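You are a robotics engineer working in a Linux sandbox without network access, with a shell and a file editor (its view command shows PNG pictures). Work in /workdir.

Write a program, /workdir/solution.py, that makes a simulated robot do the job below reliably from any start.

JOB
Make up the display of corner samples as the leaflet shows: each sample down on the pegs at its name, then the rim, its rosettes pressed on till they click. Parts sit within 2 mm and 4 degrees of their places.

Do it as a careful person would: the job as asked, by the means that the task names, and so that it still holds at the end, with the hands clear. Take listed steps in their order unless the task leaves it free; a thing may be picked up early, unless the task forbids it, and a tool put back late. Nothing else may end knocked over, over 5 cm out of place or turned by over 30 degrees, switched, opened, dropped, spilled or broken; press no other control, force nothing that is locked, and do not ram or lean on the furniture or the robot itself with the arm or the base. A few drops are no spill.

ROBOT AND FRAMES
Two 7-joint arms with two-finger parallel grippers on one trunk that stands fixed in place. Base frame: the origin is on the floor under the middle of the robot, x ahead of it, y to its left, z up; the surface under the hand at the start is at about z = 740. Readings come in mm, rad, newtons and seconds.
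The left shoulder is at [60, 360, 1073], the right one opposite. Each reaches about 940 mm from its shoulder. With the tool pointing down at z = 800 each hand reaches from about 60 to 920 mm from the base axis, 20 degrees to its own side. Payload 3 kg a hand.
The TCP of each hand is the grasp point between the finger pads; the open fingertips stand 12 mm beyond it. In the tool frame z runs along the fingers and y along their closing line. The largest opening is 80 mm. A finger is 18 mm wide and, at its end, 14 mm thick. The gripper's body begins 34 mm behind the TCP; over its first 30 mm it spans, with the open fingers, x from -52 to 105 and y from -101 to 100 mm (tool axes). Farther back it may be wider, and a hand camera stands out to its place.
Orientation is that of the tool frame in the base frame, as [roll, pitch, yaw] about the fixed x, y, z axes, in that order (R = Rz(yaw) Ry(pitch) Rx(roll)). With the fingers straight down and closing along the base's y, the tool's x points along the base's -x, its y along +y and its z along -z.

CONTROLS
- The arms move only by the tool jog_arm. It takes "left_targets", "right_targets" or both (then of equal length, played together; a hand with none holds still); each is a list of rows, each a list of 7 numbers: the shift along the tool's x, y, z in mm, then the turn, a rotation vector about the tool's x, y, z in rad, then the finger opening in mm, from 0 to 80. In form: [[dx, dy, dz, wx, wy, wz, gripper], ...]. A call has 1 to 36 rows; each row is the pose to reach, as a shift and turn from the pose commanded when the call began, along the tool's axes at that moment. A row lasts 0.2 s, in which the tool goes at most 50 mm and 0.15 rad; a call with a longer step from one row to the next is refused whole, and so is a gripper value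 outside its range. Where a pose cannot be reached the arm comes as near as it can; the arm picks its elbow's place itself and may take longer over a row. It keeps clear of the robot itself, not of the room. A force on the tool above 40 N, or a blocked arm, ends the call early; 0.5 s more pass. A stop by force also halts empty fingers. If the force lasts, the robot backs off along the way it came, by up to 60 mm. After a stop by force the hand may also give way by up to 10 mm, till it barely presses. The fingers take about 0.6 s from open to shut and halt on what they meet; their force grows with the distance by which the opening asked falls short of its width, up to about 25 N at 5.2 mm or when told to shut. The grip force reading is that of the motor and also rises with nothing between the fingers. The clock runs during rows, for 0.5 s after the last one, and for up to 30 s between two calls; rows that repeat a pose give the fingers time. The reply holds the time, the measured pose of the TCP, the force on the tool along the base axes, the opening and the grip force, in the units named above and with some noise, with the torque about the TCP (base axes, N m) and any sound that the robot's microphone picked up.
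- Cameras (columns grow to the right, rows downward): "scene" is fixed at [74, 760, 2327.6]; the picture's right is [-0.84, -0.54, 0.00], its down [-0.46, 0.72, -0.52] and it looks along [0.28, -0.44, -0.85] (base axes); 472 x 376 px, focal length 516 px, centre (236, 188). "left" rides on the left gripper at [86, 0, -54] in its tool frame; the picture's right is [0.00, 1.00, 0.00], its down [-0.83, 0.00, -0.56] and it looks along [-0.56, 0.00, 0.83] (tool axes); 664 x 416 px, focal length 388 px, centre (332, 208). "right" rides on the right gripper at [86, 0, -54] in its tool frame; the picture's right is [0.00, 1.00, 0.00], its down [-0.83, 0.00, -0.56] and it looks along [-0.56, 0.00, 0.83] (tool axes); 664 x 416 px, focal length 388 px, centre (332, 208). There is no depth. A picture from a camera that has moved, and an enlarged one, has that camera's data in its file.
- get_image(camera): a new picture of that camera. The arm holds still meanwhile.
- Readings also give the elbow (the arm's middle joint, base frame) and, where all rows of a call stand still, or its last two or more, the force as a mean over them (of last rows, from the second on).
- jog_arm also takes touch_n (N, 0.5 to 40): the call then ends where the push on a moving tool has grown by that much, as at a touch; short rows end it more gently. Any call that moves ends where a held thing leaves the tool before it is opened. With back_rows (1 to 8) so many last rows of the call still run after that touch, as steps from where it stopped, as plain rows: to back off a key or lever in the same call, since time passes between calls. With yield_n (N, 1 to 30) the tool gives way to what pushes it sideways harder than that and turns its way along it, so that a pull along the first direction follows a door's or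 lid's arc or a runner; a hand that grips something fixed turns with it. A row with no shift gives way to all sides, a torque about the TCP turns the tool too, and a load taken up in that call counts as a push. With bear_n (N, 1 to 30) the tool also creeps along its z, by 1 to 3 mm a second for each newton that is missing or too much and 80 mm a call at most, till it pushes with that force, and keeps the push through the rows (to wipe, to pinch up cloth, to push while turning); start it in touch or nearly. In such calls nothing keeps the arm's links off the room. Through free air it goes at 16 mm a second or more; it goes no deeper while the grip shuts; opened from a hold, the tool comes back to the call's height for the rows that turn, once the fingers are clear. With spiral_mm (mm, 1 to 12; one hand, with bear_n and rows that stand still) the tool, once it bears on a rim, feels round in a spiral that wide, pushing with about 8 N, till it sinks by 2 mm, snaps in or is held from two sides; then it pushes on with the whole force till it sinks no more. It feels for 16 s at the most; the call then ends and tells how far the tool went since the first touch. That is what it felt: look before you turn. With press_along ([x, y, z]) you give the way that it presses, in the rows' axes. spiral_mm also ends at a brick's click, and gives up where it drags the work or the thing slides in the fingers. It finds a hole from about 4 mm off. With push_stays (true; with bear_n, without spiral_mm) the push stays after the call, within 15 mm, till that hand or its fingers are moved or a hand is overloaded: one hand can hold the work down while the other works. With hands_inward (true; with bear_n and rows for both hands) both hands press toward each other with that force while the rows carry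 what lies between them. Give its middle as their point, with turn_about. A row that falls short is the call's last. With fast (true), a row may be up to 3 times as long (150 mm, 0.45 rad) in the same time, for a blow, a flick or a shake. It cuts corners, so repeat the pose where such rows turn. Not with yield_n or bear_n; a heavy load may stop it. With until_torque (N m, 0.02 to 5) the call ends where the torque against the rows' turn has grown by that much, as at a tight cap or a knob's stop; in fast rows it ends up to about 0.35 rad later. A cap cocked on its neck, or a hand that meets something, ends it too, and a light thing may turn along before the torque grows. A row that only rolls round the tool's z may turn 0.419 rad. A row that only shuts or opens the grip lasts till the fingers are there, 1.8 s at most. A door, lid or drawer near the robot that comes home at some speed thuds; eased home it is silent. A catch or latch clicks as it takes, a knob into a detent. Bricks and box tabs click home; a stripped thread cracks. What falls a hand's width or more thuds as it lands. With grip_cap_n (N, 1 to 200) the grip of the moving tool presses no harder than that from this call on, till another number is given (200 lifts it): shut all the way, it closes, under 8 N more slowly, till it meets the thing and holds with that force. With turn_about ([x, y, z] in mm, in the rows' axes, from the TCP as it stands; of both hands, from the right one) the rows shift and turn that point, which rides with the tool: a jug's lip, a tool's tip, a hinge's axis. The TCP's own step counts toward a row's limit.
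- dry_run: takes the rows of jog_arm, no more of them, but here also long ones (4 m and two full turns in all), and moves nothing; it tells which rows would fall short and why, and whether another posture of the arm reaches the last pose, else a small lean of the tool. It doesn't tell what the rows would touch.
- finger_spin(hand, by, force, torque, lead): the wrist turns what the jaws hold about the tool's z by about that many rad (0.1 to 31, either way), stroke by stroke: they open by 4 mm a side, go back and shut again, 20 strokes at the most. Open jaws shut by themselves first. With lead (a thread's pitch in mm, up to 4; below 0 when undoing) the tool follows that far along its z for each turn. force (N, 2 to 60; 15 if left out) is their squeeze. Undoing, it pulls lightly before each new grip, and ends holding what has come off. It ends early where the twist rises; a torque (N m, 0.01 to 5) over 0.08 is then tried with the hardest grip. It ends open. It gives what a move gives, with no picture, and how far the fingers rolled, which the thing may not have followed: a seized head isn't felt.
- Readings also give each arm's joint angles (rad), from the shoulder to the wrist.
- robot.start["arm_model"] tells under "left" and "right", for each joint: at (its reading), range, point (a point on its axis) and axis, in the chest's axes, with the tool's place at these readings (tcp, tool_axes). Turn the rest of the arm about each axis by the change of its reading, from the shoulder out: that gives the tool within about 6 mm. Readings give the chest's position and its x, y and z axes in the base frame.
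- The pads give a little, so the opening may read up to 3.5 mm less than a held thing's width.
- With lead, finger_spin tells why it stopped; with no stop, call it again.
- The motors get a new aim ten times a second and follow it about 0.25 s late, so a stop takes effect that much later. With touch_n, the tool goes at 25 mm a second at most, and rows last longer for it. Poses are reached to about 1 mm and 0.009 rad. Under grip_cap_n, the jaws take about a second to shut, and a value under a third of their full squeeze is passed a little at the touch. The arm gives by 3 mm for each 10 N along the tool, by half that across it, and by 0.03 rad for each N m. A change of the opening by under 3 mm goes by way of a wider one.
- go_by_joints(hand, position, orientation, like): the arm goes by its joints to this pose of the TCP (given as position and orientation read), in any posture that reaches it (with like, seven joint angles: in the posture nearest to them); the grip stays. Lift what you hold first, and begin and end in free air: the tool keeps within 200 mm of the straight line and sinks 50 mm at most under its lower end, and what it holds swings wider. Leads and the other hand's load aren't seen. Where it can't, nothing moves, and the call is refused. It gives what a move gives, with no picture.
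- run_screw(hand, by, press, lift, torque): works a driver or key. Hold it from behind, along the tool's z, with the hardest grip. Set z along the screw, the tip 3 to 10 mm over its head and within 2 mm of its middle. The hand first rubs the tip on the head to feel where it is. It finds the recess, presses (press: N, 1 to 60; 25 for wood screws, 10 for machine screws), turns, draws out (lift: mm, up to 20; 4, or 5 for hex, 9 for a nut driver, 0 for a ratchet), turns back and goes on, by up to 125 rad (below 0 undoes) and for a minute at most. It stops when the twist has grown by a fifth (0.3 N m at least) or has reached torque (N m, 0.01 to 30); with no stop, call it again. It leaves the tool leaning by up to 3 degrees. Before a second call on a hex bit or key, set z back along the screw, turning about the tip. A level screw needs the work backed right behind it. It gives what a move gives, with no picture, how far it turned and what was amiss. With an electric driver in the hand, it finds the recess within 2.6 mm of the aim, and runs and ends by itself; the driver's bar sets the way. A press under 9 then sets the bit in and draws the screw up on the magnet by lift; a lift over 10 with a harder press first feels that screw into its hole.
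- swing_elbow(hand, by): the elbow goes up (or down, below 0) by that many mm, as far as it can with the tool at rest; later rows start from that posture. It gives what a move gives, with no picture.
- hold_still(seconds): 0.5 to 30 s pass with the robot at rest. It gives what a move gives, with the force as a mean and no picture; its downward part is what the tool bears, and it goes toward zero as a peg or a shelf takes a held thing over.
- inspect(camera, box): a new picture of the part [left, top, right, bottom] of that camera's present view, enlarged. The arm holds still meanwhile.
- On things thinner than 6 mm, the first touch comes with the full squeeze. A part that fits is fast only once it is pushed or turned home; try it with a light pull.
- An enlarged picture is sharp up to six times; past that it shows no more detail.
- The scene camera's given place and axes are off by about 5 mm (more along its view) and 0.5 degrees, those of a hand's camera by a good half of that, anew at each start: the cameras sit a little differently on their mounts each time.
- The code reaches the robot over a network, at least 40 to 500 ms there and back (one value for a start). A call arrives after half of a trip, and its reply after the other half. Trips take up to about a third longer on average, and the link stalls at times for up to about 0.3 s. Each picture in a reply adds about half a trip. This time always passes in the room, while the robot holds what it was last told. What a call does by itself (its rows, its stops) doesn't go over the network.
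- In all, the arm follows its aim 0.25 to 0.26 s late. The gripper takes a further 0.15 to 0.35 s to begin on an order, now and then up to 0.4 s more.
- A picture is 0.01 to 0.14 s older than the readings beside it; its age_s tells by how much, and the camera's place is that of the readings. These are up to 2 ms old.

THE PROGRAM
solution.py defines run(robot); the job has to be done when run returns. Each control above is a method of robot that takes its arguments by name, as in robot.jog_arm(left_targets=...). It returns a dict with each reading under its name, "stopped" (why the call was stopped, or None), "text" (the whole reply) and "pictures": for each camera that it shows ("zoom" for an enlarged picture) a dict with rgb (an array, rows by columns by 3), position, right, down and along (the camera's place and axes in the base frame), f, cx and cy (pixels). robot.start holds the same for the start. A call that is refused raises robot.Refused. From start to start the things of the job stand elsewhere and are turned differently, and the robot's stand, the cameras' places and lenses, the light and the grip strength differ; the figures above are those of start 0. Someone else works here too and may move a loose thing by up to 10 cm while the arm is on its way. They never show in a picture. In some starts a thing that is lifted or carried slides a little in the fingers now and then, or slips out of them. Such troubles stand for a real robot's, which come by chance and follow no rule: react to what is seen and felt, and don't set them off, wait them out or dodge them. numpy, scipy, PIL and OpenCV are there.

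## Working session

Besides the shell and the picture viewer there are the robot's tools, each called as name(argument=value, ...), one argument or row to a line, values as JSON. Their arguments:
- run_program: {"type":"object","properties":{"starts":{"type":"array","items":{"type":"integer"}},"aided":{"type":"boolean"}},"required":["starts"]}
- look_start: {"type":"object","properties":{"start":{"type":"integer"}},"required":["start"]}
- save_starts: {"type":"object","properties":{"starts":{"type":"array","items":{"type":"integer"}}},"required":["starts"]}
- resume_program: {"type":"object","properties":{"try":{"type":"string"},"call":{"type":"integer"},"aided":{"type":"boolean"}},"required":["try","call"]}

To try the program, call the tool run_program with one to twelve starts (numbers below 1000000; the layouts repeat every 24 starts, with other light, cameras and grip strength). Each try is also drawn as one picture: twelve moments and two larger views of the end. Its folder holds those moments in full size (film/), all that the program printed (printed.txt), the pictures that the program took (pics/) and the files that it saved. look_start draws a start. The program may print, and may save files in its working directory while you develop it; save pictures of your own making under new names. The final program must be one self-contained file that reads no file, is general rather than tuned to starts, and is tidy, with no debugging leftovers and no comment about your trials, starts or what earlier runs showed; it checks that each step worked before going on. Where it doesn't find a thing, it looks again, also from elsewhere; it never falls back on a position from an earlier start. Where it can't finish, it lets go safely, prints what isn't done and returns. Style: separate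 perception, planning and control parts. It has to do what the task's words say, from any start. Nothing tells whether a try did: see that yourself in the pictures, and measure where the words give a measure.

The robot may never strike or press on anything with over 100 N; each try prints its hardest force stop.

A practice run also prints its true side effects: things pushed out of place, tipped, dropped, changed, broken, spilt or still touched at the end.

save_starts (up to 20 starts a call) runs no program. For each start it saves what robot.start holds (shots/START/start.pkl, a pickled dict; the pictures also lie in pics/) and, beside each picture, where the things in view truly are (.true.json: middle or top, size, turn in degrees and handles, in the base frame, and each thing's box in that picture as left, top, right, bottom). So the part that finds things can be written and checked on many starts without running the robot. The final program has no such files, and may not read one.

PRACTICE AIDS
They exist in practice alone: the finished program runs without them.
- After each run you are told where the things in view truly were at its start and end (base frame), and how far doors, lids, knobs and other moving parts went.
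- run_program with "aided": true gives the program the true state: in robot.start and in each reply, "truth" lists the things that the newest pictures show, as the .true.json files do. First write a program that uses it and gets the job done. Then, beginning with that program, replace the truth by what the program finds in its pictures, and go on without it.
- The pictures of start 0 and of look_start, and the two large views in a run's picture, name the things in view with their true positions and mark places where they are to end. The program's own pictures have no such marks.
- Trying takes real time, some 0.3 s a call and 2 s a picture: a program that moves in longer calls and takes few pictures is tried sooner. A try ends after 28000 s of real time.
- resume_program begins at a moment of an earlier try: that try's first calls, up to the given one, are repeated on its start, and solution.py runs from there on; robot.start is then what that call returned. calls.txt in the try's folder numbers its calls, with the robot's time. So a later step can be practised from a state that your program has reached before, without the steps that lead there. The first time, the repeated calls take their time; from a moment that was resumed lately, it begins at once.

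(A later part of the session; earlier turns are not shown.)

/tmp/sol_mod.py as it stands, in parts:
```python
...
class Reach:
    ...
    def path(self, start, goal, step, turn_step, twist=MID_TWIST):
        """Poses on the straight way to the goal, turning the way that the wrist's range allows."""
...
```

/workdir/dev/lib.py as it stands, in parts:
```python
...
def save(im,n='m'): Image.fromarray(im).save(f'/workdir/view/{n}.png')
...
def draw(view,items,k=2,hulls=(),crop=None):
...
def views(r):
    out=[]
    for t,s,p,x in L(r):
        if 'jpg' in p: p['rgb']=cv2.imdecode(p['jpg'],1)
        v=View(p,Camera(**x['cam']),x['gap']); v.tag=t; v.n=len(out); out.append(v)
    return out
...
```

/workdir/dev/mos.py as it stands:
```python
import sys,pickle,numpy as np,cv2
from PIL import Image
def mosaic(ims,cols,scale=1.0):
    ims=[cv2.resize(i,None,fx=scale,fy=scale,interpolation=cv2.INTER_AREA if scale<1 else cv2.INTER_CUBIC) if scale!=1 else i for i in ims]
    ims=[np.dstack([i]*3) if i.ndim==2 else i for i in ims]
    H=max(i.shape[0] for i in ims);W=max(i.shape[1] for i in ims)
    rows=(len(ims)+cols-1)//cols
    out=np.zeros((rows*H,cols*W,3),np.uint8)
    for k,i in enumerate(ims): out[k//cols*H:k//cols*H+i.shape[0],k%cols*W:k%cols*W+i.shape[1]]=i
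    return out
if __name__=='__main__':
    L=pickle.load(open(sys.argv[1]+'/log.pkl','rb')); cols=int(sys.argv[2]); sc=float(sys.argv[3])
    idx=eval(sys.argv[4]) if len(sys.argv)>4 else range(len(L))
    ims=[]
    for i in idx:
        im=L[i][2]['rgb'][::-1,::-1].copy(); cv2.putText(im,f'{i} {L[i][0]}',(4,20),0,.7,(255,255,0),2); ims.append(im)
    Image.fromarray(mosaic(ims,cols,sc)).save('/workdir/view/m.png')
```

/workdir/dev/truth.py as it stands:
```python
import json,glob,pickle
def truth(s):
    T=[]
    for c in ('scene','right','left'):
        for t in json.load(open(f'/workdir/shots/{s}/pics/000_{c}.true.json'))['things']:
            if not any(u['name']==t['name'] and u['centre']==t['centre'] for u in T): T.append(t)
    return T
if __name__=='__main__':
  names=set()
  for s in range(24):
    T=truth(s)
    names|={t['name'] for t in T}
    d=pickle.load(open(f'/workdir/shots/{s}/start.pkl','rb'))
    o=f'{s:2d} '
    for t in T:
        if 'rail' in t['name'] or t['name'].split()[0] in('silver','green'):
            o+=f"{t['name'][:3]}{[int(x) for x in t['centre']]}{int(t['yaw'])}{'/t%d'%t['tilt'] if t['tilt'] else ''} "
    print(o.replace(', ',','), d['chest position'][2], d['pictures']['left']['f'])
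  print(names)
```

```bash
cd /workdir; cat src/60_job.py; cat dev/dbg.py dev/tr.sh dev/mv.sh dev/mk.sh
```

```text
# ======================================================================================
# Control: the job
# ======================================================================================

TABLE_Z = 740.0
HOVER = 42.0              # how far above a grip or a seat the hand stops for a last look
CARRY_HEIGHT = 58.0       # of a part's underside over the table
# Where each camera looks, in the board's frame with y toward its own side:
# (x, y, distance, yaw, pitch), angles in degrees.
CALIBRATION_LOOKS = ((0, 110, 430, 0, 15), (-15, 45, 210, 45, 0), (-15, 45, 250, -90, 22), (-50, 45, 190, -150, 0))
SURVEY_LOOKS = ((-255, 150, 400, 0, 20), (-15, 380, 400, 0, 20), (195, 330, 330, 0, 0))
SEARCH_SPOTS = ((-260, 110), (-260, 400), (-60, 420), (90, 420), (230, 350), (60, 110), (-90, 110))


# How far a part may have moved between the pads, in the gripped spot's frame: as a rule, and at worst.
PLAY_IN_HAND = {"sample": ([2, 1, 2, 0.005, 0.05, 0.02], [10, 1, 7, 0.1, 0.35, 0.04]),
                "short": ([0, 1, 3, 0.005, 0.04, 0.01], [0, 2, 6, 0.3, 0.2, 0.02]),
                "long": ([0, 1, 3, 0.005, 0.04, 0.01], [0, 2, 6, 0.3, 0.2, 0.02]),
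                "rosette": ([2, 1, 0, 0, 0, 0], [5, 1, 4, 0, 0.3, 0])}
# How far above its seat a part first meets its pegs or posts, and from where on it may be let go.
PIN_HEIGHT = {"sample": PEG_HEIGHT, "short": POST_HEIGHT, "long": POST_HEIGHT, "rosette": POST_HEIGHT - RAIL_HEIGHT}
ON_ITS_PINS = {"sample": 3.0, "short": 19.5, "long": 13.0}


class Setback(Exception):
    """A step went wrong. The job can go on after a new look, near the point if one is given."""

    def __init__(self, what, point=None):
        super().__init__(what)
        self.point = point


class Job:
    def __init__(self, robot):
        self.link = Link(robot)
        self.arms = {side: Arm(self.link, side) for side in SIDES}
        self.active = None        # the arm that is not at rest
        self.scene = self.planner = None

    # ---- moving about

    def rest(self, arm):
        home = tool_pose((400, 380 * SIDE_SIGN[arm.side], 1060), 0)
        if self.planner:
            self.travel(arm, home)
        else:
            arm.swing(home)
        self.active = None

    def use(self, side):
        """Gives that arm, with the other one out of its way."""
        if self.active not in (None, side):
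            self.rest(self.arms[self.active])
        self.active = side
        return self.arms[side]

    def check_load(self, arm):
        if arm.load and arm.gap < GRIPS[kind_of(arm.load.part.name)].width - 5:
            part, where = arm.load.part, arm.pose @ arm.load.where
            part.pose = arm.load = None
            raise Setback(f"{title(part)} slipped out of the fingers", apply(where, part.shape.middle))

    def check_move(self, arm, reply):
        """Makes sure that nothing was met or lost on a move."""
        self.check_load(arm)
        if reply["stopped"]:
            raise Setback(f"the {arm.side} arm was stopped: {reply['stopped']}")

    def lift(self, arm, height):
        self.check_move(arm, arm.move(raised(arm.pose, height), step=10, rest=2))

    def travel(self, arm, goal, opening=None):
        """Goes to the goal by a free route."""
        legs = self.planner.route(arm.side, arm.pose, goal, max(arm.gap, opening or 0), arm.load)
        if legs is None:
            raise Setback(f"the {arm.side} arm finds no free way")
        for end, swing in legs:
            shift, turn = arm.miss(end)
            if shift > 2 or turn > 0.02:
                self.check_move(arm, arm.swing(end) if swing else arm.move(end, step=14, rest=3))
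        if opening is not None and opening != arm.opening:
            arm.set_fingers(opening)

    def settle(self, arm, target, points, tolerance):
        """Brings the tool to a pose close by, so that these points on it are within the tolerance."""
        miss = arm.align(target, points, tolerance)
        self.check_load(arm)
        if miss > 3:
            raise Setback(f"the {arm.side} arm can't take up its pose")

    # ---- looking

    def look_at(self, point, distance, yaw=0.0, side=None):
        """A view of the point, by the given arm if it can, else by either. None if neither can."""
        nearest = sorted(SIDES, key=lambda s: (s != side, abs(self.arms[s].reach.shoulder[1] - point[1])))
        for side in nearest:
            tool = self.planner.lookout(side, self.arms[side].camera.mount, point, distance, yaw, 15 * DEG)
            if tool is not None:
                self.travel(self.use(side), tool)
                return self.arms[side].look()
        return None

    def study(self, part, where, side, yaw):
        """Close views of a part that is thought to lie at that pose."""
        points = [part.shape.middle]
        if part.name in RAIL_LENGTH:
            points = [(sign * (RAIL_LENGTH[part.name] / 2 - 40), 0, RAIL_HEIGHT) for sign in (1, -1)]
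        points = sorted(apply(where, points), key=lambda p: np.linalg.norm(p - self.arms[side].pose[:3, 3]))
        return list(filter(None, (self.look_at(point, 200, yaw, side) for point in points)))

    def glance(self, arm, board, x, y, distance, yaw, pitch):
        """A view from high up, for use before the scene is known."""
        sign = SIDE_SIGN[arm.side]
        arm.swing(look_pose(arm.camera.mount, apply(board, (x, sign * y, 0)), distance,
                            yaw_of(board) + sign * yaw * DEG, pitch * DEG))
        self.link.call("hold_still", seconds=0.5)
        return arm.look()

    def locate_board(self):
        arm = self.use("right")
        for x, y in ((660, 110), (660, 300), (520, 50), (760, 0)):
            view = self.glance(arm, pose(TABLE_Z * UP), x, y, 430, 0, 15)
            fit = find_board([view], TABLE_Z + BOARD_THICKNESS)
            if fit.quality > 0.45 and fit.seen > 1000:
                return fit.pose
        raise Setback("the display board is not to be seen")

    def survey(self):
        """Calibrates the cameras on the board, and finds everything on the table."""
        self.rest(self.arms["left"])
        board, close, wide = self.locate_board(), [], []
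        for side in reversed(SIDES):
            arm, pairs = self.use(side), []
            for look in CALIBRATION_LOOKS:
                close.append(self.glance(arm, board, *look))
                self.link.call("hold_still", seconds=0.5)
                pairs.append((arm.pose, close[-1].stated))
            stated = camera_from(pairs)
            arm.camera.mount, arm.camera.shift = stated.mount, stated.shift
            wide += [close[-len(pairs)]] + [self.glance(arm, board, *look) for look in SURVEY_LOOKS]
        self.rest(arm)
        for view in close:
            view.update()
        self.scene = Scene(calibrate(close, board))
        for view in wide:
            view.update()
        self.scene.find_surroundings(wide)
        self.scene.update(wide)
        self.planner = Planner(self.scene, {side: arm.reach for side, arm in self.arms.items()})

    def find_missing(self, near=None):
        """Looks round the point and then, while a part is missing, over the table from several sides."""
        scene = self.scene
        if near is not None:
            point = np.r_[near[:2], scene.table]
            scene.update(list(filter(None, (self.look_at(point, 310, yaw * DEG) for yaw in (-40, 40)))))
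        for yaw in (-50, 50, 0):
            for side in sorted(SIDES, key=lambda side: -self.missing_toward(side)):
                if scene.missing():
                    sign = SIDE_SIGN[side]
                    points = apply(scene.board, [(x, sign * y, 0) for x, y in SEARCH_SPOTS])
                    scene.update(list(filter(None, (self.look_at(p, 300, sign * yaw * DEG, side) for p in points))))

    def missing_toward(self, side):
        """How many fewer parts are known on that side of the board than on the other."""
        return -sum(np.sign(part.middle[1] - self.scene.board[1, 3]) for part in self.scene.known()) * SIDE_SIGN[side]

    # ---- taking a part up

    def plan(self, part):
        move = self.planner.next_move(part)
        if move is None:
            raise Setback(f"there is no way to take {title(part)}", part.middle)
        return move

    def measure(self, part, views, slack):
        point = part.middle
        if not self.scene.refit(part, views, slack):
            raise Setback(f"{title(part)} is not where it was", point)
        self.scene.read_floor(views)

    def approach(self, wanted):
        """Brings a hand over the next part to be moved, measuring it on the way. Gives the move."""
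        studied, doubtful, views = None, None, []
        for _ in range(8):
            move = self.plan(wanted)
            part, pick = move.part, move.pick
            if part is not studied and (part is doubtful or part.name not in SLOTS or tilt_of(part.pose) > 0.02):
                aside = 0 if part.name in RAIL_LENGTH else 50 * DEG
                studied, views = part, self.study(part, part.pose, pick.side, tool_yaw(pick.tool) + aside)
                self.measure(part, views, 7.0)
                continue
            arm, before = self.use(pick.side), part.pose
            self.travel(arm, raised(pick.tool, HOVER), pick.opening)
            view = arm.look()
            if not self.scene.check(part, part.pose, [view]):
                if part is not studied:
                    doubtful = part
                    continue
                self.measure(part, [view], 10.0)
                views = views if part.name in RAIL_LENGTH and tilt_of(before) > 0.02 else []
            self.measure(part, [view, *views] if part is studied else [view], 3.0)
            change = part.pose @ inverse(before)
            if np.linalg.norm(apply(change, pick.tool[:3, 3]) - pick.tool[:3, 3]) < 2.5 \
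                    and np.linalg.norm(turn_of(change)) < 3 * DEG:
                pick.tool, pick.stance = change @ pick.tool, change @ pick.stance
                return move
            studied, doubtful = None, part
        raise Setback(f"the place of {title(part)} stays unclear", part.middle)

    def take(self, arm, move):
        part, pick = move.part, move.pick
        tight = pick.opening - GRIPS[kind_of(part.name)].width < 10
        self.settle(arm, raised(pick.tool, 24), [(0, 0, 0)], 0.6 if tight else 1.2)
        arm.lower(arm.pose[2, 3] - pick.tool[2, 3], touch=5)
        if arm.miss(pick.tool)[0] > 3:
            self.planner.failed.append(pick.tool)
            raise Setback(f"the fingers met something beside {title(part)}", part.middle)
        arm.set_fingers(0)
        if not -5 < arm.gap - GRIPS[kind_of(part.name)].width < 7:
            self.planner.failed.append(pick.tool)
            arm.set_fingers(pick.opening)
            raise Setback(f"the fingers missed {title(part)}", part.middle)
        where = inverse(arm.pose) @ pick.stance
        arm.load = Load(part, pick.hold, centred_between_pads(where, pick.hold))
        self.lift(arm, self.scene.table + CARRY_HEIGHT - part.pose[2, 3])

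    def fit_in_hand(self, arm):
        """Measures how the part sits between the pads. Tells whether it was seen well."""
        part, hold, where = arm.load.part, arm.load.hold, arm.load.where
        view = arm.look()
        if part.name == "rosette":
            column, row = view.project(apply(view.tool @ where, part.shape.middle))
            left, top = np.clip((column - 110, row - 69), 0, view.size - (220, 138)).astype(int).tolist()
            view = arm.look([left, top, left + 220, top + 138])
        guess = view.tool @ where
        frame = guess @ hold.spot @ pose(10 * UP)
        fits = [fit_shape(part.shape, guess, [view], spread, frame=frame) for spread in PLAY_IN_HAND[kind_of(part.name)]]
        fit = fits[0] if fits[0].quality > fits[1].quality - 0.08 else fits[1]
        if fit.quality < LEAST_QUALITY:
            return False
        arm.load.where = inverse(view.tool) @ fit.pose
        return True

    # ---- putting it down

    def let_go(self, arm, where):
        """Opens the fingers as far as there is room, and lifts them clear of the part."""
        part, gap = arm.load.part, round(arm.gap)
        room = Room(self.scene, [part])
        opening = next((gap + play for play in (14, 9) if room.hand_fits(raised(arm.pose, 2), gap + play, 1)), gap + 5)
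        part.pose, arm.load = where, None
        arm.set_fingers(opening)
        self.lift(arm, self.scene.table + CARRY_HEIGHT - min(where[2, 3], self.scene.board[2, 3]))

    def set_aside(self, arm, target):
        part = arm.load.part
        self.travel(arm, raised(target @ inverse(arm.load.where), CARRY_HEIGHT))
        self.fit_in_hand(arm)
        tool = target @ inverse(arm.load.where)
        if arm.reach.spare(tool) < 3 or not Room(self.scene, [part]).hand_fits(raised(tool, 2), round(arm.gap), 1):
            tool = raised(arm.pose, -CARRY_HEIGHT)
        self.check_move(arm, arm.move(raised(tool, 24), step=12))
        arm.lower(arm.pose[2, 3] - tool[2, 3] + 1, touch=4)
        self.check_load(arm)
        where = arm.pose @ arm.load.where
        if arm.pose[2, 3] - tool[2, 3] > 9:
            self.scene.mark_taken(part.shape, where)
            raise Setback(f"something lies where {title(part)} was to be set aside")
        self.let_go(arm, flat_pose(*where[:2, 3], self.scene.table, yaw_of(where)))

    def lower(self, arm, move):
        """Lowers the held part onto its pegs or posts. Gives how far above its seat it stops."""
        part = move.part
        self.travel(arm, raised(move.target @ inverse(arm.load.where), HOVER))
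        if not self.fit_in_hand(arm):
            raise Setback(f"{title(part)} sits askew in the fingers")
        tool = move.target @ inverse(arm.load.where)
        if np.linalg.norm(turn_of(inverse(tool) @ move.target @ move.pick.hold.tool)) > 8 * DEG:
            raise Setback(f"{title(part)} has turned in the fingers")
        seat = self.scene.board[2, 3] + seats_of(part.name)[move.place][2, 3]
        early = move.target[2, 3] - seat
        self.settle(arm, raised(tool, PIN_HEIGHT[kind_of(part.name)] + 4 - early),
                    apply(arm.load.where, holes_of(part.name)), 0.55)
        arm.lower(arm.pose[2, 3] - tool[2, 3] + (early < 2), touch=5)
        self.check_load(arm)
        return arm.pose[2, 3] - tool[2, 3] + early, tool

    def snap_on(self, arm, tool):
        """Presses the held rosette onto its post. Tells whether it clicked."""
        reply = arm.move(raised(arm.pose, tool[2, 3] - 7 - arm.pose[2, 3]), step=1, touch_n=24)
        self.check_load(arm)
        return "snap" in reply.get("heard", "")

    def seat(self, arm, move):
        part = move.part
        for _ in range(3):
            height, tool = self.lower(arm, move)
            down = self.snap_on(arm, tool) if part.name == "rosette" else height < ON_ITS_PINS[kind_of(part.name)]
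            if down:
                break
            self.lift(arm, 20)
        else:
            raise Setback(f"{title(part)} does not go onto its place")
        self.let_go(arm, self.scene.board @ seats_of(part.name)[move.place])
        self.secure(part, move.place, arm.side)

    def press(self, point, force):
        """Presses on the point with the shut fingertips. Gives what was heard."""
        found = self.planner.press_pose(point)
        if found is None:
            return ""
        arm, tool = self.use(found[0]), found[1]
        self.travel(arm, raised(tool, HOVER), opening=0)
        self.settle(arm, raised(tool, 16), [(0, 0, TIP_BEYOND)], 1.0)
        reply = arm.move(raised(arm.pose, -17 - 0.35 * force), step=1.5, touch_n=force)
        self.lift(arm, HOVER)
        return reply.get("heard", "")

    def sits(self, part, seat, views):
        """Whether the views show the part down in that seat."""
        fit = views and self.scene.check(part, seat, views)
        corners = np.vstack([box_corners(b) for b in part.shape.boxes])
        return bool(fit) and fit.quality > LEAST_QUALITY and np.linalg.norm(
            apply(fit.pose, corners) - apply(seat, corners), axis=1).max() < 1.8

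    def secure(self, part, place, side):
        """Makes sure that the part is down in its place, and presses it down if it hangs on the way."""
        seat = self.scene.board @ seats_of(part.name)[place]
        if part.name not in RAIL_LENGTH and self.sits(part, seat, [self.arms[side].look()]):
            part.place = place
            return
        for attempt in range(3):
            part.pose = seat
            views = self.study(part, seat, side, tool_yaw(self.arms[side].pose))
            if self.sits(part, seat, views):
                part.place = place
                return
            self.measure(part, views, 7.0)
            if attempt == 2 or np.linalg.norm((part.middle - apply(seat, part.shape.middle))[:2]) > 5:
                break
            part.pose = seat
            for point in apply(seat, press_points(part.name)):
                self.press(point, 25 if part.name == "rosette" else 10)
        raise Setback(f"{title(part)} does not sit in its place")

    # ---- the whole job

    def recover(self, setback):
        """Empties the hands, and brings the picture of the scene up to date."""
        for arm in self.arms.values():
            if arm.side == self.active and arm.pose[2, 3] < self.scene.table + 70:
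                self.lift(arm, self.scene.table + 75 - arm.pose[2, 3])
            self.check_load(arm)
            if arm.load:
                part, where = arm.load.part, arm.load.where
                part.pose = arm.pose @ where
                room = Room(self.scene, [part])
                found = self.planner.parking(part, [(arm.side, inverse(where), 0)], self.planner.endings(part), room)
                if found is None:
                    raise Setback(f"there is no room to put {title(part)} down")
                self.set_aside(arm, found[1])
            elif arm.opening < 20:
                arm.set_fingers(40)
        if setback.point is not None:
            self.find_missing(setback.point)

    def install(self, part):
        """Seats the part, first setting aside what is in the way."""
        setback, setbacks = None, 0
        for _ in range(24):
            try:
                if setback:
                    self.recover(setback)
                    setback = None
                if part.pose is None:
                    self.find_missing()
                if part.pose is None:
                    break
                move = self.approach(part)
                arm = self.arms[move.pick.side]
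                self.take(arm, move)
                if move.place is None:
                    self.set_aside(arm, move.target)
                else:
                    self.seat(arm, move)
                if part.place is not None:
                    return
            except Setback as trouble:
                print(f"Setback: {trouble}.")
                trouble.point = trouble.point if trouble.point is not None or not setback else setback.point
                setback, setbacks = trouble, setbacks + 1
                if setbacks > 8:
                    break
        raise Setback(f"{title(part)} could not be {'found' if part.pose is None else 'seated'}")

    def work(self):
        self.survey()
        for part in self.scene.parts:
            self.install(part)

    def finish(self):
        """Lets go safely and takes the hands away."""
        if self.planner is None:
            return
        try:
            self.recover(Setback("the end"))
            if self.active:
                self.rest(self.arms[self.active])
        except Setback as trouble:
            print(f"Setback: {trouble}.")


def run(robot):
    job = Job(robot)
    try:
        job.work()
    except (Setback, robot.Refused) as trouble:
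        print(f"Stopped: {trouble}.")
    job.finish()
    undone = [title(part) for part in job.scene.parts if part.place is None] if job.scene else ["all of it"]
    print("Not done: " + ", ".join(undone) + "." if undone else "The display is made up.")


# ---- development logging (not part of the solution)
import pickle,time,traceback
np.set_printoptions(precision=1,suppress=True,linewidth=200)
TC=[0]; _G=open('moves.txt','w'); _F=open('trace.txt','w'); LOG=[]; _N=[0]; JOB=[]
def tr(*a): print(f'[{_N[0]}]',*a,file=_F,flush=True)
_call=Link.call
def call(self,control,**k):
    t0=time.time()
    try: r=_call(self,control,**k)
    except Exception as e: _N[0]+=1; tr('   !! refused',control,e,k if control!='jog_arm' else ''); raise
    _N[0]+=1; TC[0]+=time.time()-t0
    if 'time_s' in r and 'left_position' in r: print(_N[0],r['time_s'],control,r.get('stopped'),*[(s,r[s+'_position'],r[s+'_joint angles'],r[s+'_contact_force'],r[s+'_finger_gap']) for s in SIDES if s+'_targets' in k or k.get('hand')==s],r.get('heard',''),file=_G,flush=True)
    x={a:b for a,b in r.items() if not a.startswith(('left_','right_','chest','time','truth','pictures','text','stopped','stops so','left joints','right joints','hardest'))}
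    if (r.get('stopped') and 'as much as was asked' not in r['stopped']) or (x and control=='jog_arm' and not all('stopped' in a for a in x)): tr('   !!',r.get('time_s'),r.get('stopped'),x)
    return r
Link.call=call
_look=Arm.look
def look(self,zoom=None):
    v=_look(self,zoom); v.n=len(LOG)
    LOG.append((f'{_N[0]}',self.side,dict(jpg=cv2.imencode('.png',v.rgb.astype(np.uint8))[1],position=v.stated[:3,3],right=v.stated[:3,0],down=v.stated[:3,1],along=v.stated[:3,2],f=v.f,cx=v.centre[0],cy=v.centre[1]),dict(gap=v.gap,cam=self.camera.__dict__))); return v
Arm.look=look
def ps(m): return 'None' if m is None else f'{m[:3,3]} y{yaw_of(m)/DEG:.1f} t{tilt_of(m)/DEG:.1f}'
def delta(a,b,shape):
    return f'{apply(b,shape.middle)-apply(a,shape.middle)} r{turn_of(inverse(a)@b)/DEG}'
def wrap(cls,name,after,before=None):
    f=getattr(cls,name)
    def g(self,*a,**k):
        b=before(self,*a,**k) if before else None
        r=f(self,*a,**k); after(self,r,b,*a,**k); return r
    setattr(cls,name,g)
def state(job): return dict(board=job.scene.board,parts=[(p.name,p.pose,p.place) for p in job.scene.parts],cams={s:a.camera.__dict__ for s,a in job.arms.items()},floor=cv2.imencode('.png',np.uint16(np.minimum(job.scene.floor,2000)))[1],leaflet=getattr(job.scene,'leaflet',None),walls=job.scene.walls,colour=job.scene.table_colour)
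STATES={}
def snap(job): STATES[_N[0]]=state(job)
wrap(Job,'survey',lambda s,r,b:(tr('board',ps(s.scene.board),'leaf',ps(inverse(s.scene.board)@s.scene.leaflet),'walls',[round(w[1,3]-s.scene.board[1,3]) for _,w in s.scene.walls],'missing',[p.name for p in s.scene.missing()],[(p.name,p.middle,round(tilt_of(p.pose)/DEG)) for p in s.scene.known() if p.name=='rosette' or tilt_of(p.pose)>.01]),snap(s)),lambda s:JOB.append(s))
wrap(Job,'find_missing',lambda s,r,b,*a:(b or a) and tr('find_missing',a,b,'->',[(p.name,ps(p.pose)) for p in s.scene.parts if p.name in b or p.pose is None],'pic',len(LOG)),lambda s,*a:[p.name for p in s.scene.missing()])
wrap(Scene,'refit',lambda s,r,b,p,v,sl:tr('  refit',p.name,r,delta(b,p.pose,p.shape) if r else '',f'q{Q[0]:.2f}','pics',[w.n for w in v]),lambda s,p,v,sl:p.pose)
Q=[0]; _rf=resting_fit
def resting_fit(*a):
    f=_rf(*a); Q[0]=f.quality; return f
wrap(Job,'take',lambda s,r,b,arm,m:tr('  took gap',arm.gap,'twist',round(arm.reach.twist(arm.pose)/DEG),'q7',round(-arm.reading('joint angles')[6]/DEG),'elbow',arm.reading('elbow').round()),lambda s,arm,m:tr('MOVE',m.part.name,arm.side,ps(m.part.pose),'spot',m.pick.hold.spot[:2,3],'lean',round(np.linalg.norm(tool_lean(m.pick.tool))/DEG),'open',m.pick.opening,f'c{m.pick.cost:.1f} spare{arm.reach.spare(m.pick.tool):.0f}','->',m.place,ps(m.target),'t',s.link.readings['time_s']))
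_fs=fit_shape; FQ=[]
def fit_shape(*a,**k):
    f=_fs(*a,**k); FQ.append(round(float(f.quality),2)); del FQ[:-2]; return f
wrap(Job,'fit_in_hand',lambda s,r,b,arm:tr('  inhand',r,'d',apply(inverse(b@arm.load.hold.spot)@arm.load.where@arm.load.hold.spot,(0,0,10))-(0,0,10),'r',(turn_of(inverse(b@arm.load.hold.spot)@arm.load.where@arm.load.hold.spot)/DEG).round(2).tolist(),FQ,'pic',len(LOG)-1),lambda s,arm:arm.load.where)
wrap(Job,'lower',lambda s,r,b,arm,m:tr('  lowered',round(r[0],1),'F',arm.reading('contact_force'),'T',arm.reading('ft_torque').tolist(),'xy',(arm.pose-r[1])[:2,3],'al',AL[-1]))
wrap(Job,'snap_on',lambda s,r,b,arm,t:tr('  snap',r,(arm.pose-t)[:3,3],'F',arm.reading('contact_force')))
_chk=Scene.check; CH=[None]
def check(self,part,where,views):
    f=_chk(self,part,where,views); CH[0]=(f and (delta(where,f.pose,part.shape),round(float(f.quality),2)),FQ[-1],[v.n for v in views]); return f
Scene.check=check
wrap(Job,'sits',lambda s,r,b,p,*a:tr('  sits',p.name,r,CH[0]))
wrap(Arm,'align',lambda s,r,b,*a:AL.append((_N[0]-b,round(float(r),2))),lambda s,*a:_N[0]); AL=[]
wrap(Job,'press',lambda s,r,b,p,f:tr('  press',p,r))
wrap(Job,'install',lambda s,r,b,p:snap(s))
wrap(Job,'recover',lambda *a:0,lambda s,t:(tr('RECOVER',t),snap(s)))
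_run=run
def run(robot):
    t0=time.time()
    try: _run(robot)
    except Exception: traceback.print_exc(file=_F); raise
    finally:
        tr('END real',round(time.time()-t0),'in calls',round(TC[0]),'cpu',round(time.process_time())); pickle.dump(LOG,open('log.pkl','wb')); pickle.dump(STATES,open('states.pkl','wb'))
#!/bin/bash
# tr.sh run from to : compact trace
awk -v a=$2 -v b=$3 '{n=substr($1,2)+0} n>=a&&n<=b' /workdir/runs/$1/trace.txt | sed -E 's/ +/ /g; s/\[ /[/g; s/; the commanded pose is now the measured one//; s/np.float64//g; s/array//g; s/-0\.( |\])/0\1/g; s/ t0.0//g' | cut -c1-${4:-200}
#!/bin/bash
# mv.sh run from to : compact moves
awk -v a=$2 -v b=$3 '$1>=a&&$1<=b' /workdir/runs/$1/moves.txt | sed -E 's/; the commanded pose[^(]*\(/ (/; s/stopped in row/row/; s/\((left|right) hand\): the force on the tool//; s/, \[[-0-9., ]{30,}\]//; s/jog_arm/jog/; s/go_by_joints/gj/; s/None //; s/,//g; s/as much as was asked//' | cut -c1-150
#!/bin/bash
cd /workdir; cat src/[0-9]*.py "$@" > solution.py; python3 -m py_compile solution.py
```

```bash
cd /workdir; ls runs/022_start10 runs/022_start10/film; cat dev/lib.py
```

```text
runs/022_start10:
calls.txt
film
film.png
log.pkl
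moves.txt
pics
printed.txt
solution.py
states.pkl
trace.txt

runs/022_start10/film:
00_0s.png
01_37s.png
02_76s.png
03_149s.png
04_217s.png
05_301s.png
06_417s.png
07_575s.png
08_791s.png
09_925s.png
10_1084s.png
11_1221s.png
import sys,glob,pickle,time,json
src=''.join(open(f).read() for f in sorted(glob.glob('/workdir/src/[0-9]*.py')))
open('/tmp/sol_mod.py','w').write(src); sys.path.insert(0,'/tmp')
from sol_mod import *
import sol_mod as S
from PIL import Image
from mos import mosaic
from truth import truth
np.set_printoptions(precision=2,suppress=True,linewidth=190)
def save(im,n='m'): Image.fromarray(im).save(f'/workdir/view/{n}.png')
def L(r): return pickle.load(open(f'/workdir/runs/{r}/log.pkl','rb'))
ALIAS={'brown':'walnut','purple':'plum','beige':'pine'}
def tpose(t):
    n=t['name'].split()[0]; n=ALIAS.get(n,n); c=np.array(t['centre']); y=t['yaw']*DEG
    if 'sample' in t['name']:
        return n,flat_pose(c[0],c[1],t['foot_top_z'][0] if not t['tilt'] else c[2]-9,y)@pose((-42.5,-42.5,0))
    if 'rail' in t['name']: return n,flat_pose(c[0],c[1],c[2]-7,y)
    return 'rosette',flat_pose(c[0],c[1],c[2]-7,0)
def tool_of(st,h):
    m=np.eye(4); m[:3,:3]=Rotation.from_euler('xyz',st[h+'_orientation']).as_matrix(); m[:3,3]=st[h+'_position']; return m
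def draw(view,items,k=2,hulls=(),crop=None):
    im=cv2.resize(np.clip(view.rgb,0,255).astype(np.uint8),None,fx=k,fy=k,interpolation=cv2.INTER_CUBIC)
    for sh,w,*lab in items:
        s=EdgeScan(view,sh,w,hulls,2)
        if not s.count: continue
        pl,wo=s.match(np.zeros(s.count),max(.8,.4*np.median(s.scale)))
        for p,q in zip(s.pixels,wo): cv2.circle(im,tuple(np.rint((p*k-.5)*16).astype(int)),14,(0,255,0) if q>.4 else (255,0,0),-1,cv2.LINE_AA,4)
    im=im[::-1,::-1].copy()
    for sh,w,*lab in items:
        if lab: cv2.putText(im,lab[0],tuple(((view.size-view.project(apply(w,sh.middle)))*k).astype(int)),0,.3+.1*k,(255,255,0),1,cv2.LINE_AA)
    return im
def views(r):
    out=[]
    for t,s,p,x in L(r):
        if 'jpg' in p: p['rgb']=cv2.imdecode(p['jpg'],1)
        v=View(p,Camera(**x['cam']),x['gap']); v.tag=t; v.n=len(out); out.append(v)
    return out
def resid(shape,where,vs,key,hulls=(),reach=1.5):
    G={}
    for v in vs:
        s=EdgeScan(v,shape,where,hulls,reach)
        if not s.count: continue
        pl,wo=s.match(np.zeros(s.count),max(.8,.6*np.median(s.scale)))
        rate=s.shift_rate()@where[:3,:3]
        idx=[np.flatnonzero((shape.points==q).all(1))[0] for q in s.local]
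        for i,q,p,w,r,o in zip(idx,s.local,pl,wo,rate,s.outline):
            n=unit(shape.normals[i].sum(0)); k=key(q,shape.tangents[i],o)
            sg=np.sign(r@n) if abs(r@n)>.15*np.linalg.norm(r) else 0
            if k and w>.3 and sg: G.setdefault(k,[]).append(p*sg/np.linalg.norm(r))
    for k in sorted(G): print('   ',k,len(G[k]),round(np.median(G[k]),2),round(np.std(G[k]),2))
```

View /workdir/runs/022_start10/film.png

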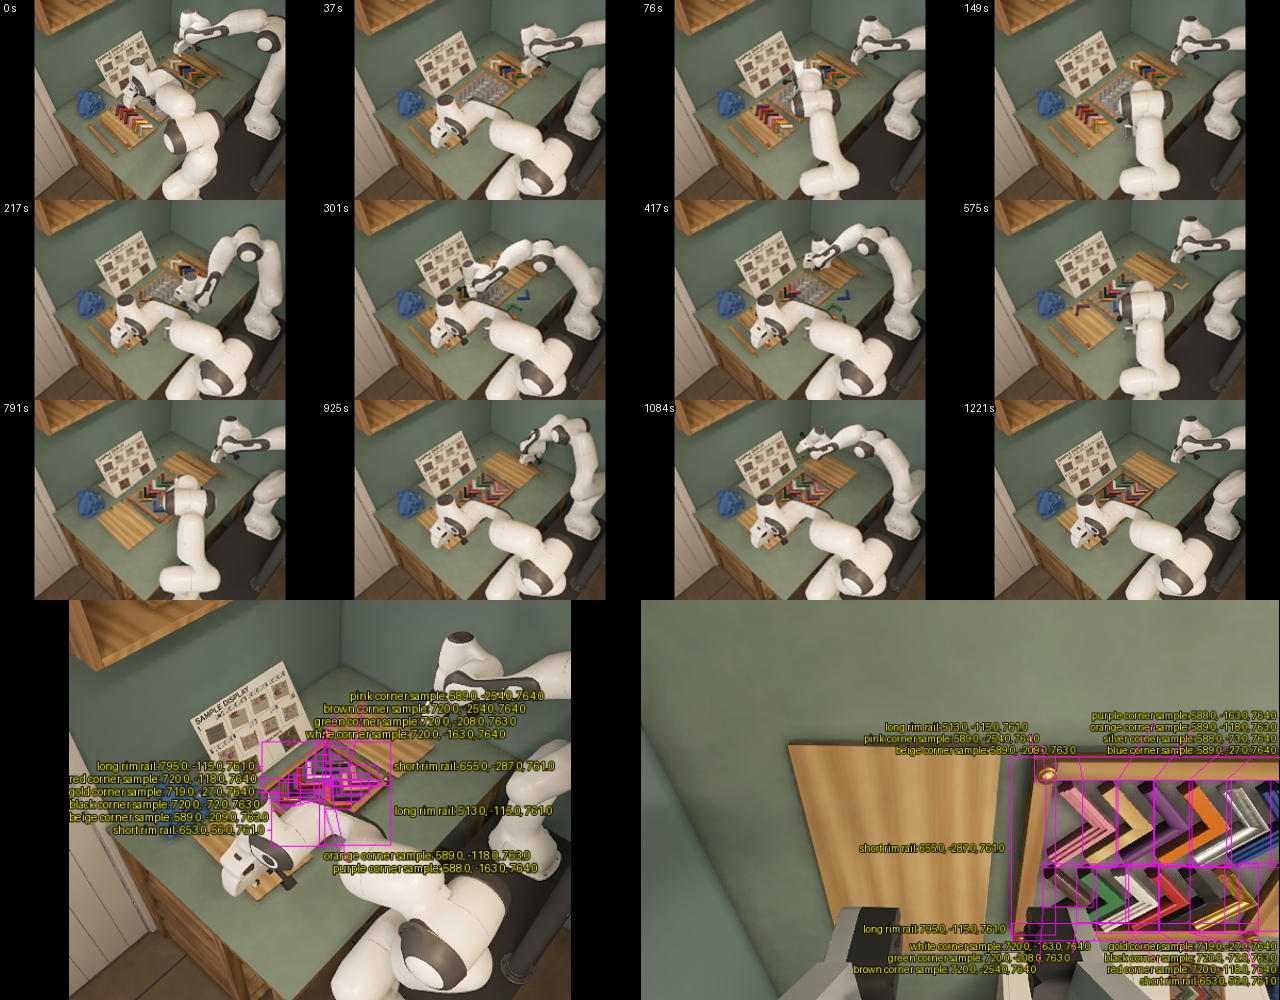

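```bash
cd /workdir; grep -n "rosette" runs/022_start10/trace.txt | head -3; dev/tr.sh 022_start10 440 700 170
```

```text
1:[56] board [ 655.2 -116.1  754.6] y-0.0 t0.0 leaf [212.9  19.2 -14.5] y0.4 t0.0 walls [-600] missing [] [('long', array([ 591.5, -585.4,  754.4]), 8), ('rosette', array([814.1, 200.7, 757.1]), 0), ('rosette', array([807. , 107. , 757.1]), 0), ('rosette', array([ 910.1, -416.6,  746.1]), 0), ('rosette', array([ 921.1, -374.3,  746.1]), 0)]
142:[472]   refit rosette True [ 0.2  0.4 -0. ] r[-0.  0.  0.] q0.61 pics [98]
143:[475]   refit rosette True [ 0.2 -0.4 -0. ] r[0. 0. 0.] q0.70 pics [99, 98]
[440] took gap 21.4 twist 23 q7 26 elbow [277. -440. 1305.]
[443] inhand True d [0. 0.1 -0.3] r [-0.0, -0.09, 0.04] [0.98, 0.98] pic 91
[451] refit long True [0. -0.3 0. ] r[0. 0 0] q0.81 pics [92, 93]
[454] refit long True [-0.1 0. 0 ] r[0. 0. 0.] q0.77 pics [94, 92, 93]
[454] MOVE long right [440.2 -326.5 740.1] y90.4 spot [-24.9 0. ] lean 0 open 38 c0.1 spare54 -> 0 [796.2 -116.1 754.6] y90.0 t 957.7
[458] took gap 21.5 twist 88 q7 88 elbow [184. -358. 1374.]
[460] inhand True d [0. 0.2 -0.2] r [-0.0, -0.03, -0.11] [0.97, 0.97] pic 95
[463] lowered 3.3 F [0.5 -0.3 -1.3] T [-0.01, 0.02, -0.03] xy [0. 0.] al (2, 0.65)
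[469] sits long True (('[0. 0.9 0 ] r[0 0. 0.1]', 0.77), 0.77, [96, 97])
[472] refit rosette True [0.2 0.4 0 ] r[0 0. 0.] q0.61 pics [98]
[475] refit rosette True [0.2 -0.4 0 ] r[0. 0. 0.] q0.70 pics [99, 98]
[475] MOVE rosette left [814.4 200.7 751.1] y0.0 spot [0. 0.] lean 10 open 37 c0.4 spare60 -> 0 [796.3 54.9 768.6] y-20.0 t 1000.2
[479] took gap 19.7 twist 10 q7 9 elbow [357. 301. 1194.]
[482] inhand True d [0.7 0.1 0. ] r [-0.0, -0.0, -0.0] [0.81, 0.88] pic 101
[485] lowered 6.3 F [0.8 -0.1 0.1] T [-0.02, 0.01, 0.01] xy [-0.2 0.3] al (2, 0.71)
[486] !! 1022.0 None {'heard': 'snap'}
[486] snap True [0.9 0.3 -0.7] F [1.8 0.7 8.8]
[489] sits rosette True (('[-0.8 0.6 0 ] r[0. 0. 0.]', 0.74), 0.74, [102])
[491] refit rosette True [0.7 -0.1 0 ] r[0. 0 0.] q0.67 pics [103]
[494] refit rosette True [-0.1 -0.2 0. ] r[0. 0. 0] q0.74 pics [104, 103]
[494] MOVE rosette left [807.5 106.7 751.1] y0.0 spot [0. 0.] lean 10 open 37 c0.7 spare37 -> 2 [514.3 55. 768.6] y-0.0 t 1034.1
[498] took gap 19.7 twist 37 q7 36 elbow [362. 268. 1164.]
[501] inhand True d [0.4 -0.1 0. ] r [-0.0, 0.0, -0.0] [0.85, 0.83] pic 106
[503] !! 1052.5 stopped in row 6 (left hand): the force on the tool changed by as much as was asked; the commanded pose now lies on the row's line, as far along as the to
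[503] lowered -0.5 F [-0.8 -0.6 0.3] T [0.01, -0.03, 0.01] xy [0.3 0 ] al (1, 0.16)
[504] snap False [0.3 0 -0.5] F [-3.4 3.5 12.8]
[505] !! 1057.1 None {'heard': 'pop'}
[508] inhand True d [0. 0 0.] r [-0.0, 0.0, 0.0] [0.85, 0.83] pic 108
[512] lowered 0.7 F [-0.3 0. 1.1] T [0.02, 0.06, -0.02] xy [-0.3 -0.5] al (3, 0.52)
[513] !! 1070.9 None {'heard': 'snap'}
[513] snap True [-0.3 -0.3 -0.5] F [-4.8 4.6 16.2]
[516] sits rosette True (('[-1. -0.6 0 ] r[0. 0. 0]', 0.81), 0.81, [109])
[519] refit rosette True [0.3 0.6 0. ] r[0 0 0] q0.82 pics [110]
[521] refit rosette True [-0.1 0 0. ] r[0 0. 0.] q0.79 pics [111, 110]
[521] MOVE rosette right [910.3 -416.1 740.1] y-0.0 spot [0. 0.] lean 32 open 27 c11.6 spare25 -> None [440.2 -341. 740.1] y-45.0 t 1088.5
[525] took gap 19.4 twist 163 q7 164 elbow [383. -383. 1132.]
[530] inhand True d [0.8 0.1 0. ] r [0.0, 0.0, 0.0] [0.91, 0.93] pic 113
[536] refit rosette True [-0.3 0.7 0 ] r[0. 0 0.] q0.76 pics [114]
[539] refit rosette True [0.1 0. 0. ] r[0. 0. 0.] q0.76 pics [115, 114]
[539] MOVE rosette right [440.1 -340.2 740.1] y-45.4 spot [0. 0.] lean 0 open 37 c0.0 spare54 -> 3 [514.2 -287. 768.6] y-0.0 t 1126.0
[543] took gap 19.3 twist 3 q7 1 elbow [187. -359. 1376.]
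[546] inhand True d [0.2 0.1 0 ] r [-0.0, 0.0, -0.0] [0.86, 0.85] pic 117
[548] lowered 0.4 F [-1.1 -1.2 1.3] T [0.01, 0.0, 0.01] xy [0.1 0.3] al (1, 0.27)
[549] !! 1145.6 None {'heard': 'snap'}
[549] snap True [-0.1 0.5 -1.1] F [-5.7 -1.1 15.6]
[552] sits rosette True (('[-0.6 0.4 0 ] r[0 0. 0.]', 0.79), 0.79, [118])
[554] refit rosette True [0.3 -0.7 0 ] r[0 0 0.] q0.86 pics [119]
[557] refit rosette True [0.1 -0.2 0. ] r[0 0. 0.] q0.82 pics [120, 119]
[557] MOVE rosette right [921.4 -375.2 740.1] y0.0 spot [0. 0.] lean 38 open 37 c9.1 spare9 -> 1 [796.2 -287.1 768.6] y100.0 t 1159.2
[561] took gap 20.3 twist -109 q7 -115 elbow [383. -375. 1107.]
[563] !! refused go_by_joints it found no way there; nothing moved {'hand': 'right', 'position': [796.2425229207662, -287.4732434463189, 940.0664633943666], 'orientation'
[569] inhand True d [0.4 0.1 0. ] r [-0.0, 0.0, 0.0] [0.94, 0.94] pic 122
[572] lowered 6.5 F [-0.2 0.5 -0.5] T [0.0, 0.01, -0.01] xy [0.5 0. ] al (2, 0.37)
[573] snap False [3. -0.2 5.2] F [-3.6 -2.7 21.9]
[577] inhand True d [0.4 0.1 0. ] r [0.0, -0.0, 0.0] [0.85, 0.9] pic 124
[579] lowered 3.6 F [-1.9 0.8 0. ] T [0.05, 0.04, -0.02] xy [-0.1 1. ] al (1, 0.26)
[580] !! 1211.7 stopped in row 12 (right hand): the force on the tool changed by as much as was asked; the commanded pose now lies on the row's line, as far along as the 
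[580] snap True [-0.4 1.7 -0.9] F [-3.1 -0.2 2.9]
[583] sits rosette True (('[-0.6 1. 0 ] r[0. 0 0]', 0.77), 0.77, [125])
[583] RECOVER the end
[584] END real 853 in calls 754 cpu 72
```

```bash
cd /workdir; dev/tr.sh 022_start9 280 345 190; dev/mv.sh 022_start9 296 312; cat runs/022_start*/moves.txt | grep -oE "\) [a-z][a-z ,;]+$" | sort | uniq -c
```

```text
[280] inhand True d [-0.1 0. 1. ] r [0.03, -0.78, 0.02] [0.88, 0.66] pic 55
[286] lowered 0.8 F [-0.5 0.4 -0.1] T [-0.01, -0.02, 0.02] xy [0.4 -0.6] al (5, 1.16)
[289] sits blue True (('[0.1 -0.2 0 ] r[0 0. 0]', 0.79), 0.79, [56])
[293] refit silver True [-0.5 -0.3 0. ] r[0. 0 0.3] q0.69 pics [57]
[293] MOVE silver left [451.4 22.7 739.1] y-179.5 spot [70. 9.] lean 0 open 34 c0.0 spare98 -> 0 [589.3 37.7 753.6] y-135.0 t 577.1
[297] took gap 17.6 twist 132 q7 132 elbow [179. 234. 1350.]
[299] inhand True d [-0.7 0.3 0.6] r [-0.02, -0.4, 0.13] [0.74, 0.58] pic 58
[303] lowered -0.1 F [1.6 3.1 3. ] T [0.04, -0.04, 0.13] xy [0. -0.6] al (3, 0.31)
[304] !! 596.6 stopped in row 1 (left hand): the force on the tool passed its limit at 40 N (the readings are from after the stop) {}
[306] sits silver True (('[-0.1 -0.1 0. ] r[0 0 0.5]', 0.68), 0.68, [59])
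[311] refit orange True [-0.6 -0.1 0. ] r[0. 0 0.1] q0.84 pics [60]
[311] MOVE orange right [392. -123.6 739.1] y89.8 spot [9. 70.] lean 0 open 34 c0.0 spare44 -> 0 [589.2 -7.8 753.6] y-135.0 t 609.7
[315] took gap 17.3 twist 136 q7 135 elbow [145. -282. 1378.]
[317] inhand True d [-1.1 0.2 0.4] r [-0.02, 0.46, 0.12] [0.88, 0.89] pic 61
[321] lowered 0.0 F [0.5 -0.6 0.4] T [0.02, 0.02, 0.04] xy [0. 0.] al (3, 0.29)
[324] sits orange True (('[-0.2 0.3 0 ] r[0 0. -0.1]', 0.85), 0.85, [62])
[328] refit plum True [0.1 -0.8 0 ] r[0 0 -0.2] q0.89 pics [63]
[328] MOVE plum left [809. 217.8 750.1] y132.9 spot [9. 70.] lean 0 open 34 c0.0 spare83 -> 0 [589.2 -53.2 753.6] y-135.0 t 644.9
[332] took gap 17.2 twist 122 q7 121 elbow [340. 294. 1222.]
[334] inhand True d [-0.7 0.1 0.8] r [-0.02, -0.08, 0.17] [0.94, 0.95] pic 64
[337] lowered 0.3 F [0.9 0.4 1.7] T [0.0, 0.13, 0.02] xy [0. -0.4] al (2, 0.38)
[340] sits plum True (('[0.1 0. 0 ] r[0 0. -0.2]', 0.89), 0.89, [65])
[344] refit pine True [0 -0.1 0 ] r[0. 0. -0.1] q0.64 pics [66]
[344] MOVE pine right [393.3 -461.1 739.1] y-134.5 spot [9. 70.] lean 0 open 34 c0.0 spare67 -> 0 [589.2 -98.7 753.6] y-135.0 t 675.0
296 583.5 jog ('left' [380.9 12.9 752.9] [-0.2 -0.2 -0.3] 17.6) 
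297 585.9 jog ('left' [380.4 12.4 811.6] [0.8 0.5 0.0] 17.6) 
298 587.7 gj ('left' [545.4 -18.2 808.8] [0.8 0.5 -0.5] 17.6) 
300 590.4 jog ('left' [545.8 -18.2 779.0] [-0.5 -0.2 0.1] 17.6) 
301 591.9 jog ('left' [544.8 -18.1 777.8] [-0.2 0.7 -0.1] 17.6) 
302 593.4 jog ('left' [544.9 -19.0 777.6] [-0.2 -0.5 -0.7] 17.6) 
303 595.4 jog ('left' [545.0 -19.4 766.7] [1.6 3.1 3.0] 17.6) 
304 596.6 jog row 1  passed its limit at 40 N (the readings are from after the stop) ('left' [543.9 -20.7 766.3] [-0.3 -0.6 0.8] 32.8) 
305 598.8 jog ('left' [544.5 -20.1 810.1] [-0.2 -0.7 -0.2] 31.8) 
307 602.6 gj ('left' [400.1 380.7 1060.1] [-0.4 0.1 -0.6] 31.8) 
308 606.8 gj ('right' [322.8 -113.9 795.2] [0.6 -0.1 0.5] 32.5) 
309 608.0 jog ('right' [322.8 -114.0 795.2] [-0.5 0.4 0.3] 36.4) 
310 609.7 jog ('right' [322.8 -114.0 795.2] [0.1 0.1 0.5] 33.6) 
312 611.9 jog ('right' [321.6 -114.4 776.4] [-0.7 0.0 -0.4] 33.6) 
      9 ) pop
     19 ) snap
```

```bash
cd /workdir/dev; cat mos.py; cat > /tmp/a.py <<'E'
import sys; sys.path.insert(0,'/workdir/dev')
from lib import *
V=views('022_start9')
save(np.vstack([draw(V[i],[],2) for i in (58,59)]))
E
python3 /tmp/a.py
```

```text
import sys,pickle,numpy as np,cv2
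from PIL import Image
def mosaic(ims,cols,scale=1.0):
    ims=[cv2.resize(i,None,fx=scale,fy=scale,interpolation=cv2.INTER_AREA if scale<1 else cv2.INTER_CUBIC) if scale!=1 else i for i in ims]
    ims=[np.dstack([i]*3) if i.ndim==2 else i for i in ims]
    H=max(i.shape[0] for i in ims);W=max(i.shape[1] for i in ims)
    rows=(len(ims)+cols-1)//cols
    out=np.zeros((rows*H,cols*W,3),np.uint8)
    for k,i in enumerate(ims): out[k//cols*H:k//cols*H+i.shape[0],k%cols*W:k%cols*W+i.shape[1]]=i
    return out
if __name__=='__main__':
    L=pickle.load(open(sys.argv[1]+'/log.pkl','rb')); cols=int(sys.argv[2]); sc=float(sys.argv[3])
    idx=eval(sys.argv[4]) if len(sys.argv)>4 else range(len(L))
    ims=[]
    for i in idx:
        im=L[i][2]['rgb'][::-1,::-1].copy(); cv2.putText(im,f'{i} {L[i][0]}',(4,20),0,.7,(255,255,0),2); ims.append(im)
    Image.fromarray(mosaic(ims,cols,sc)).save('/workdir/view/m.png')
```

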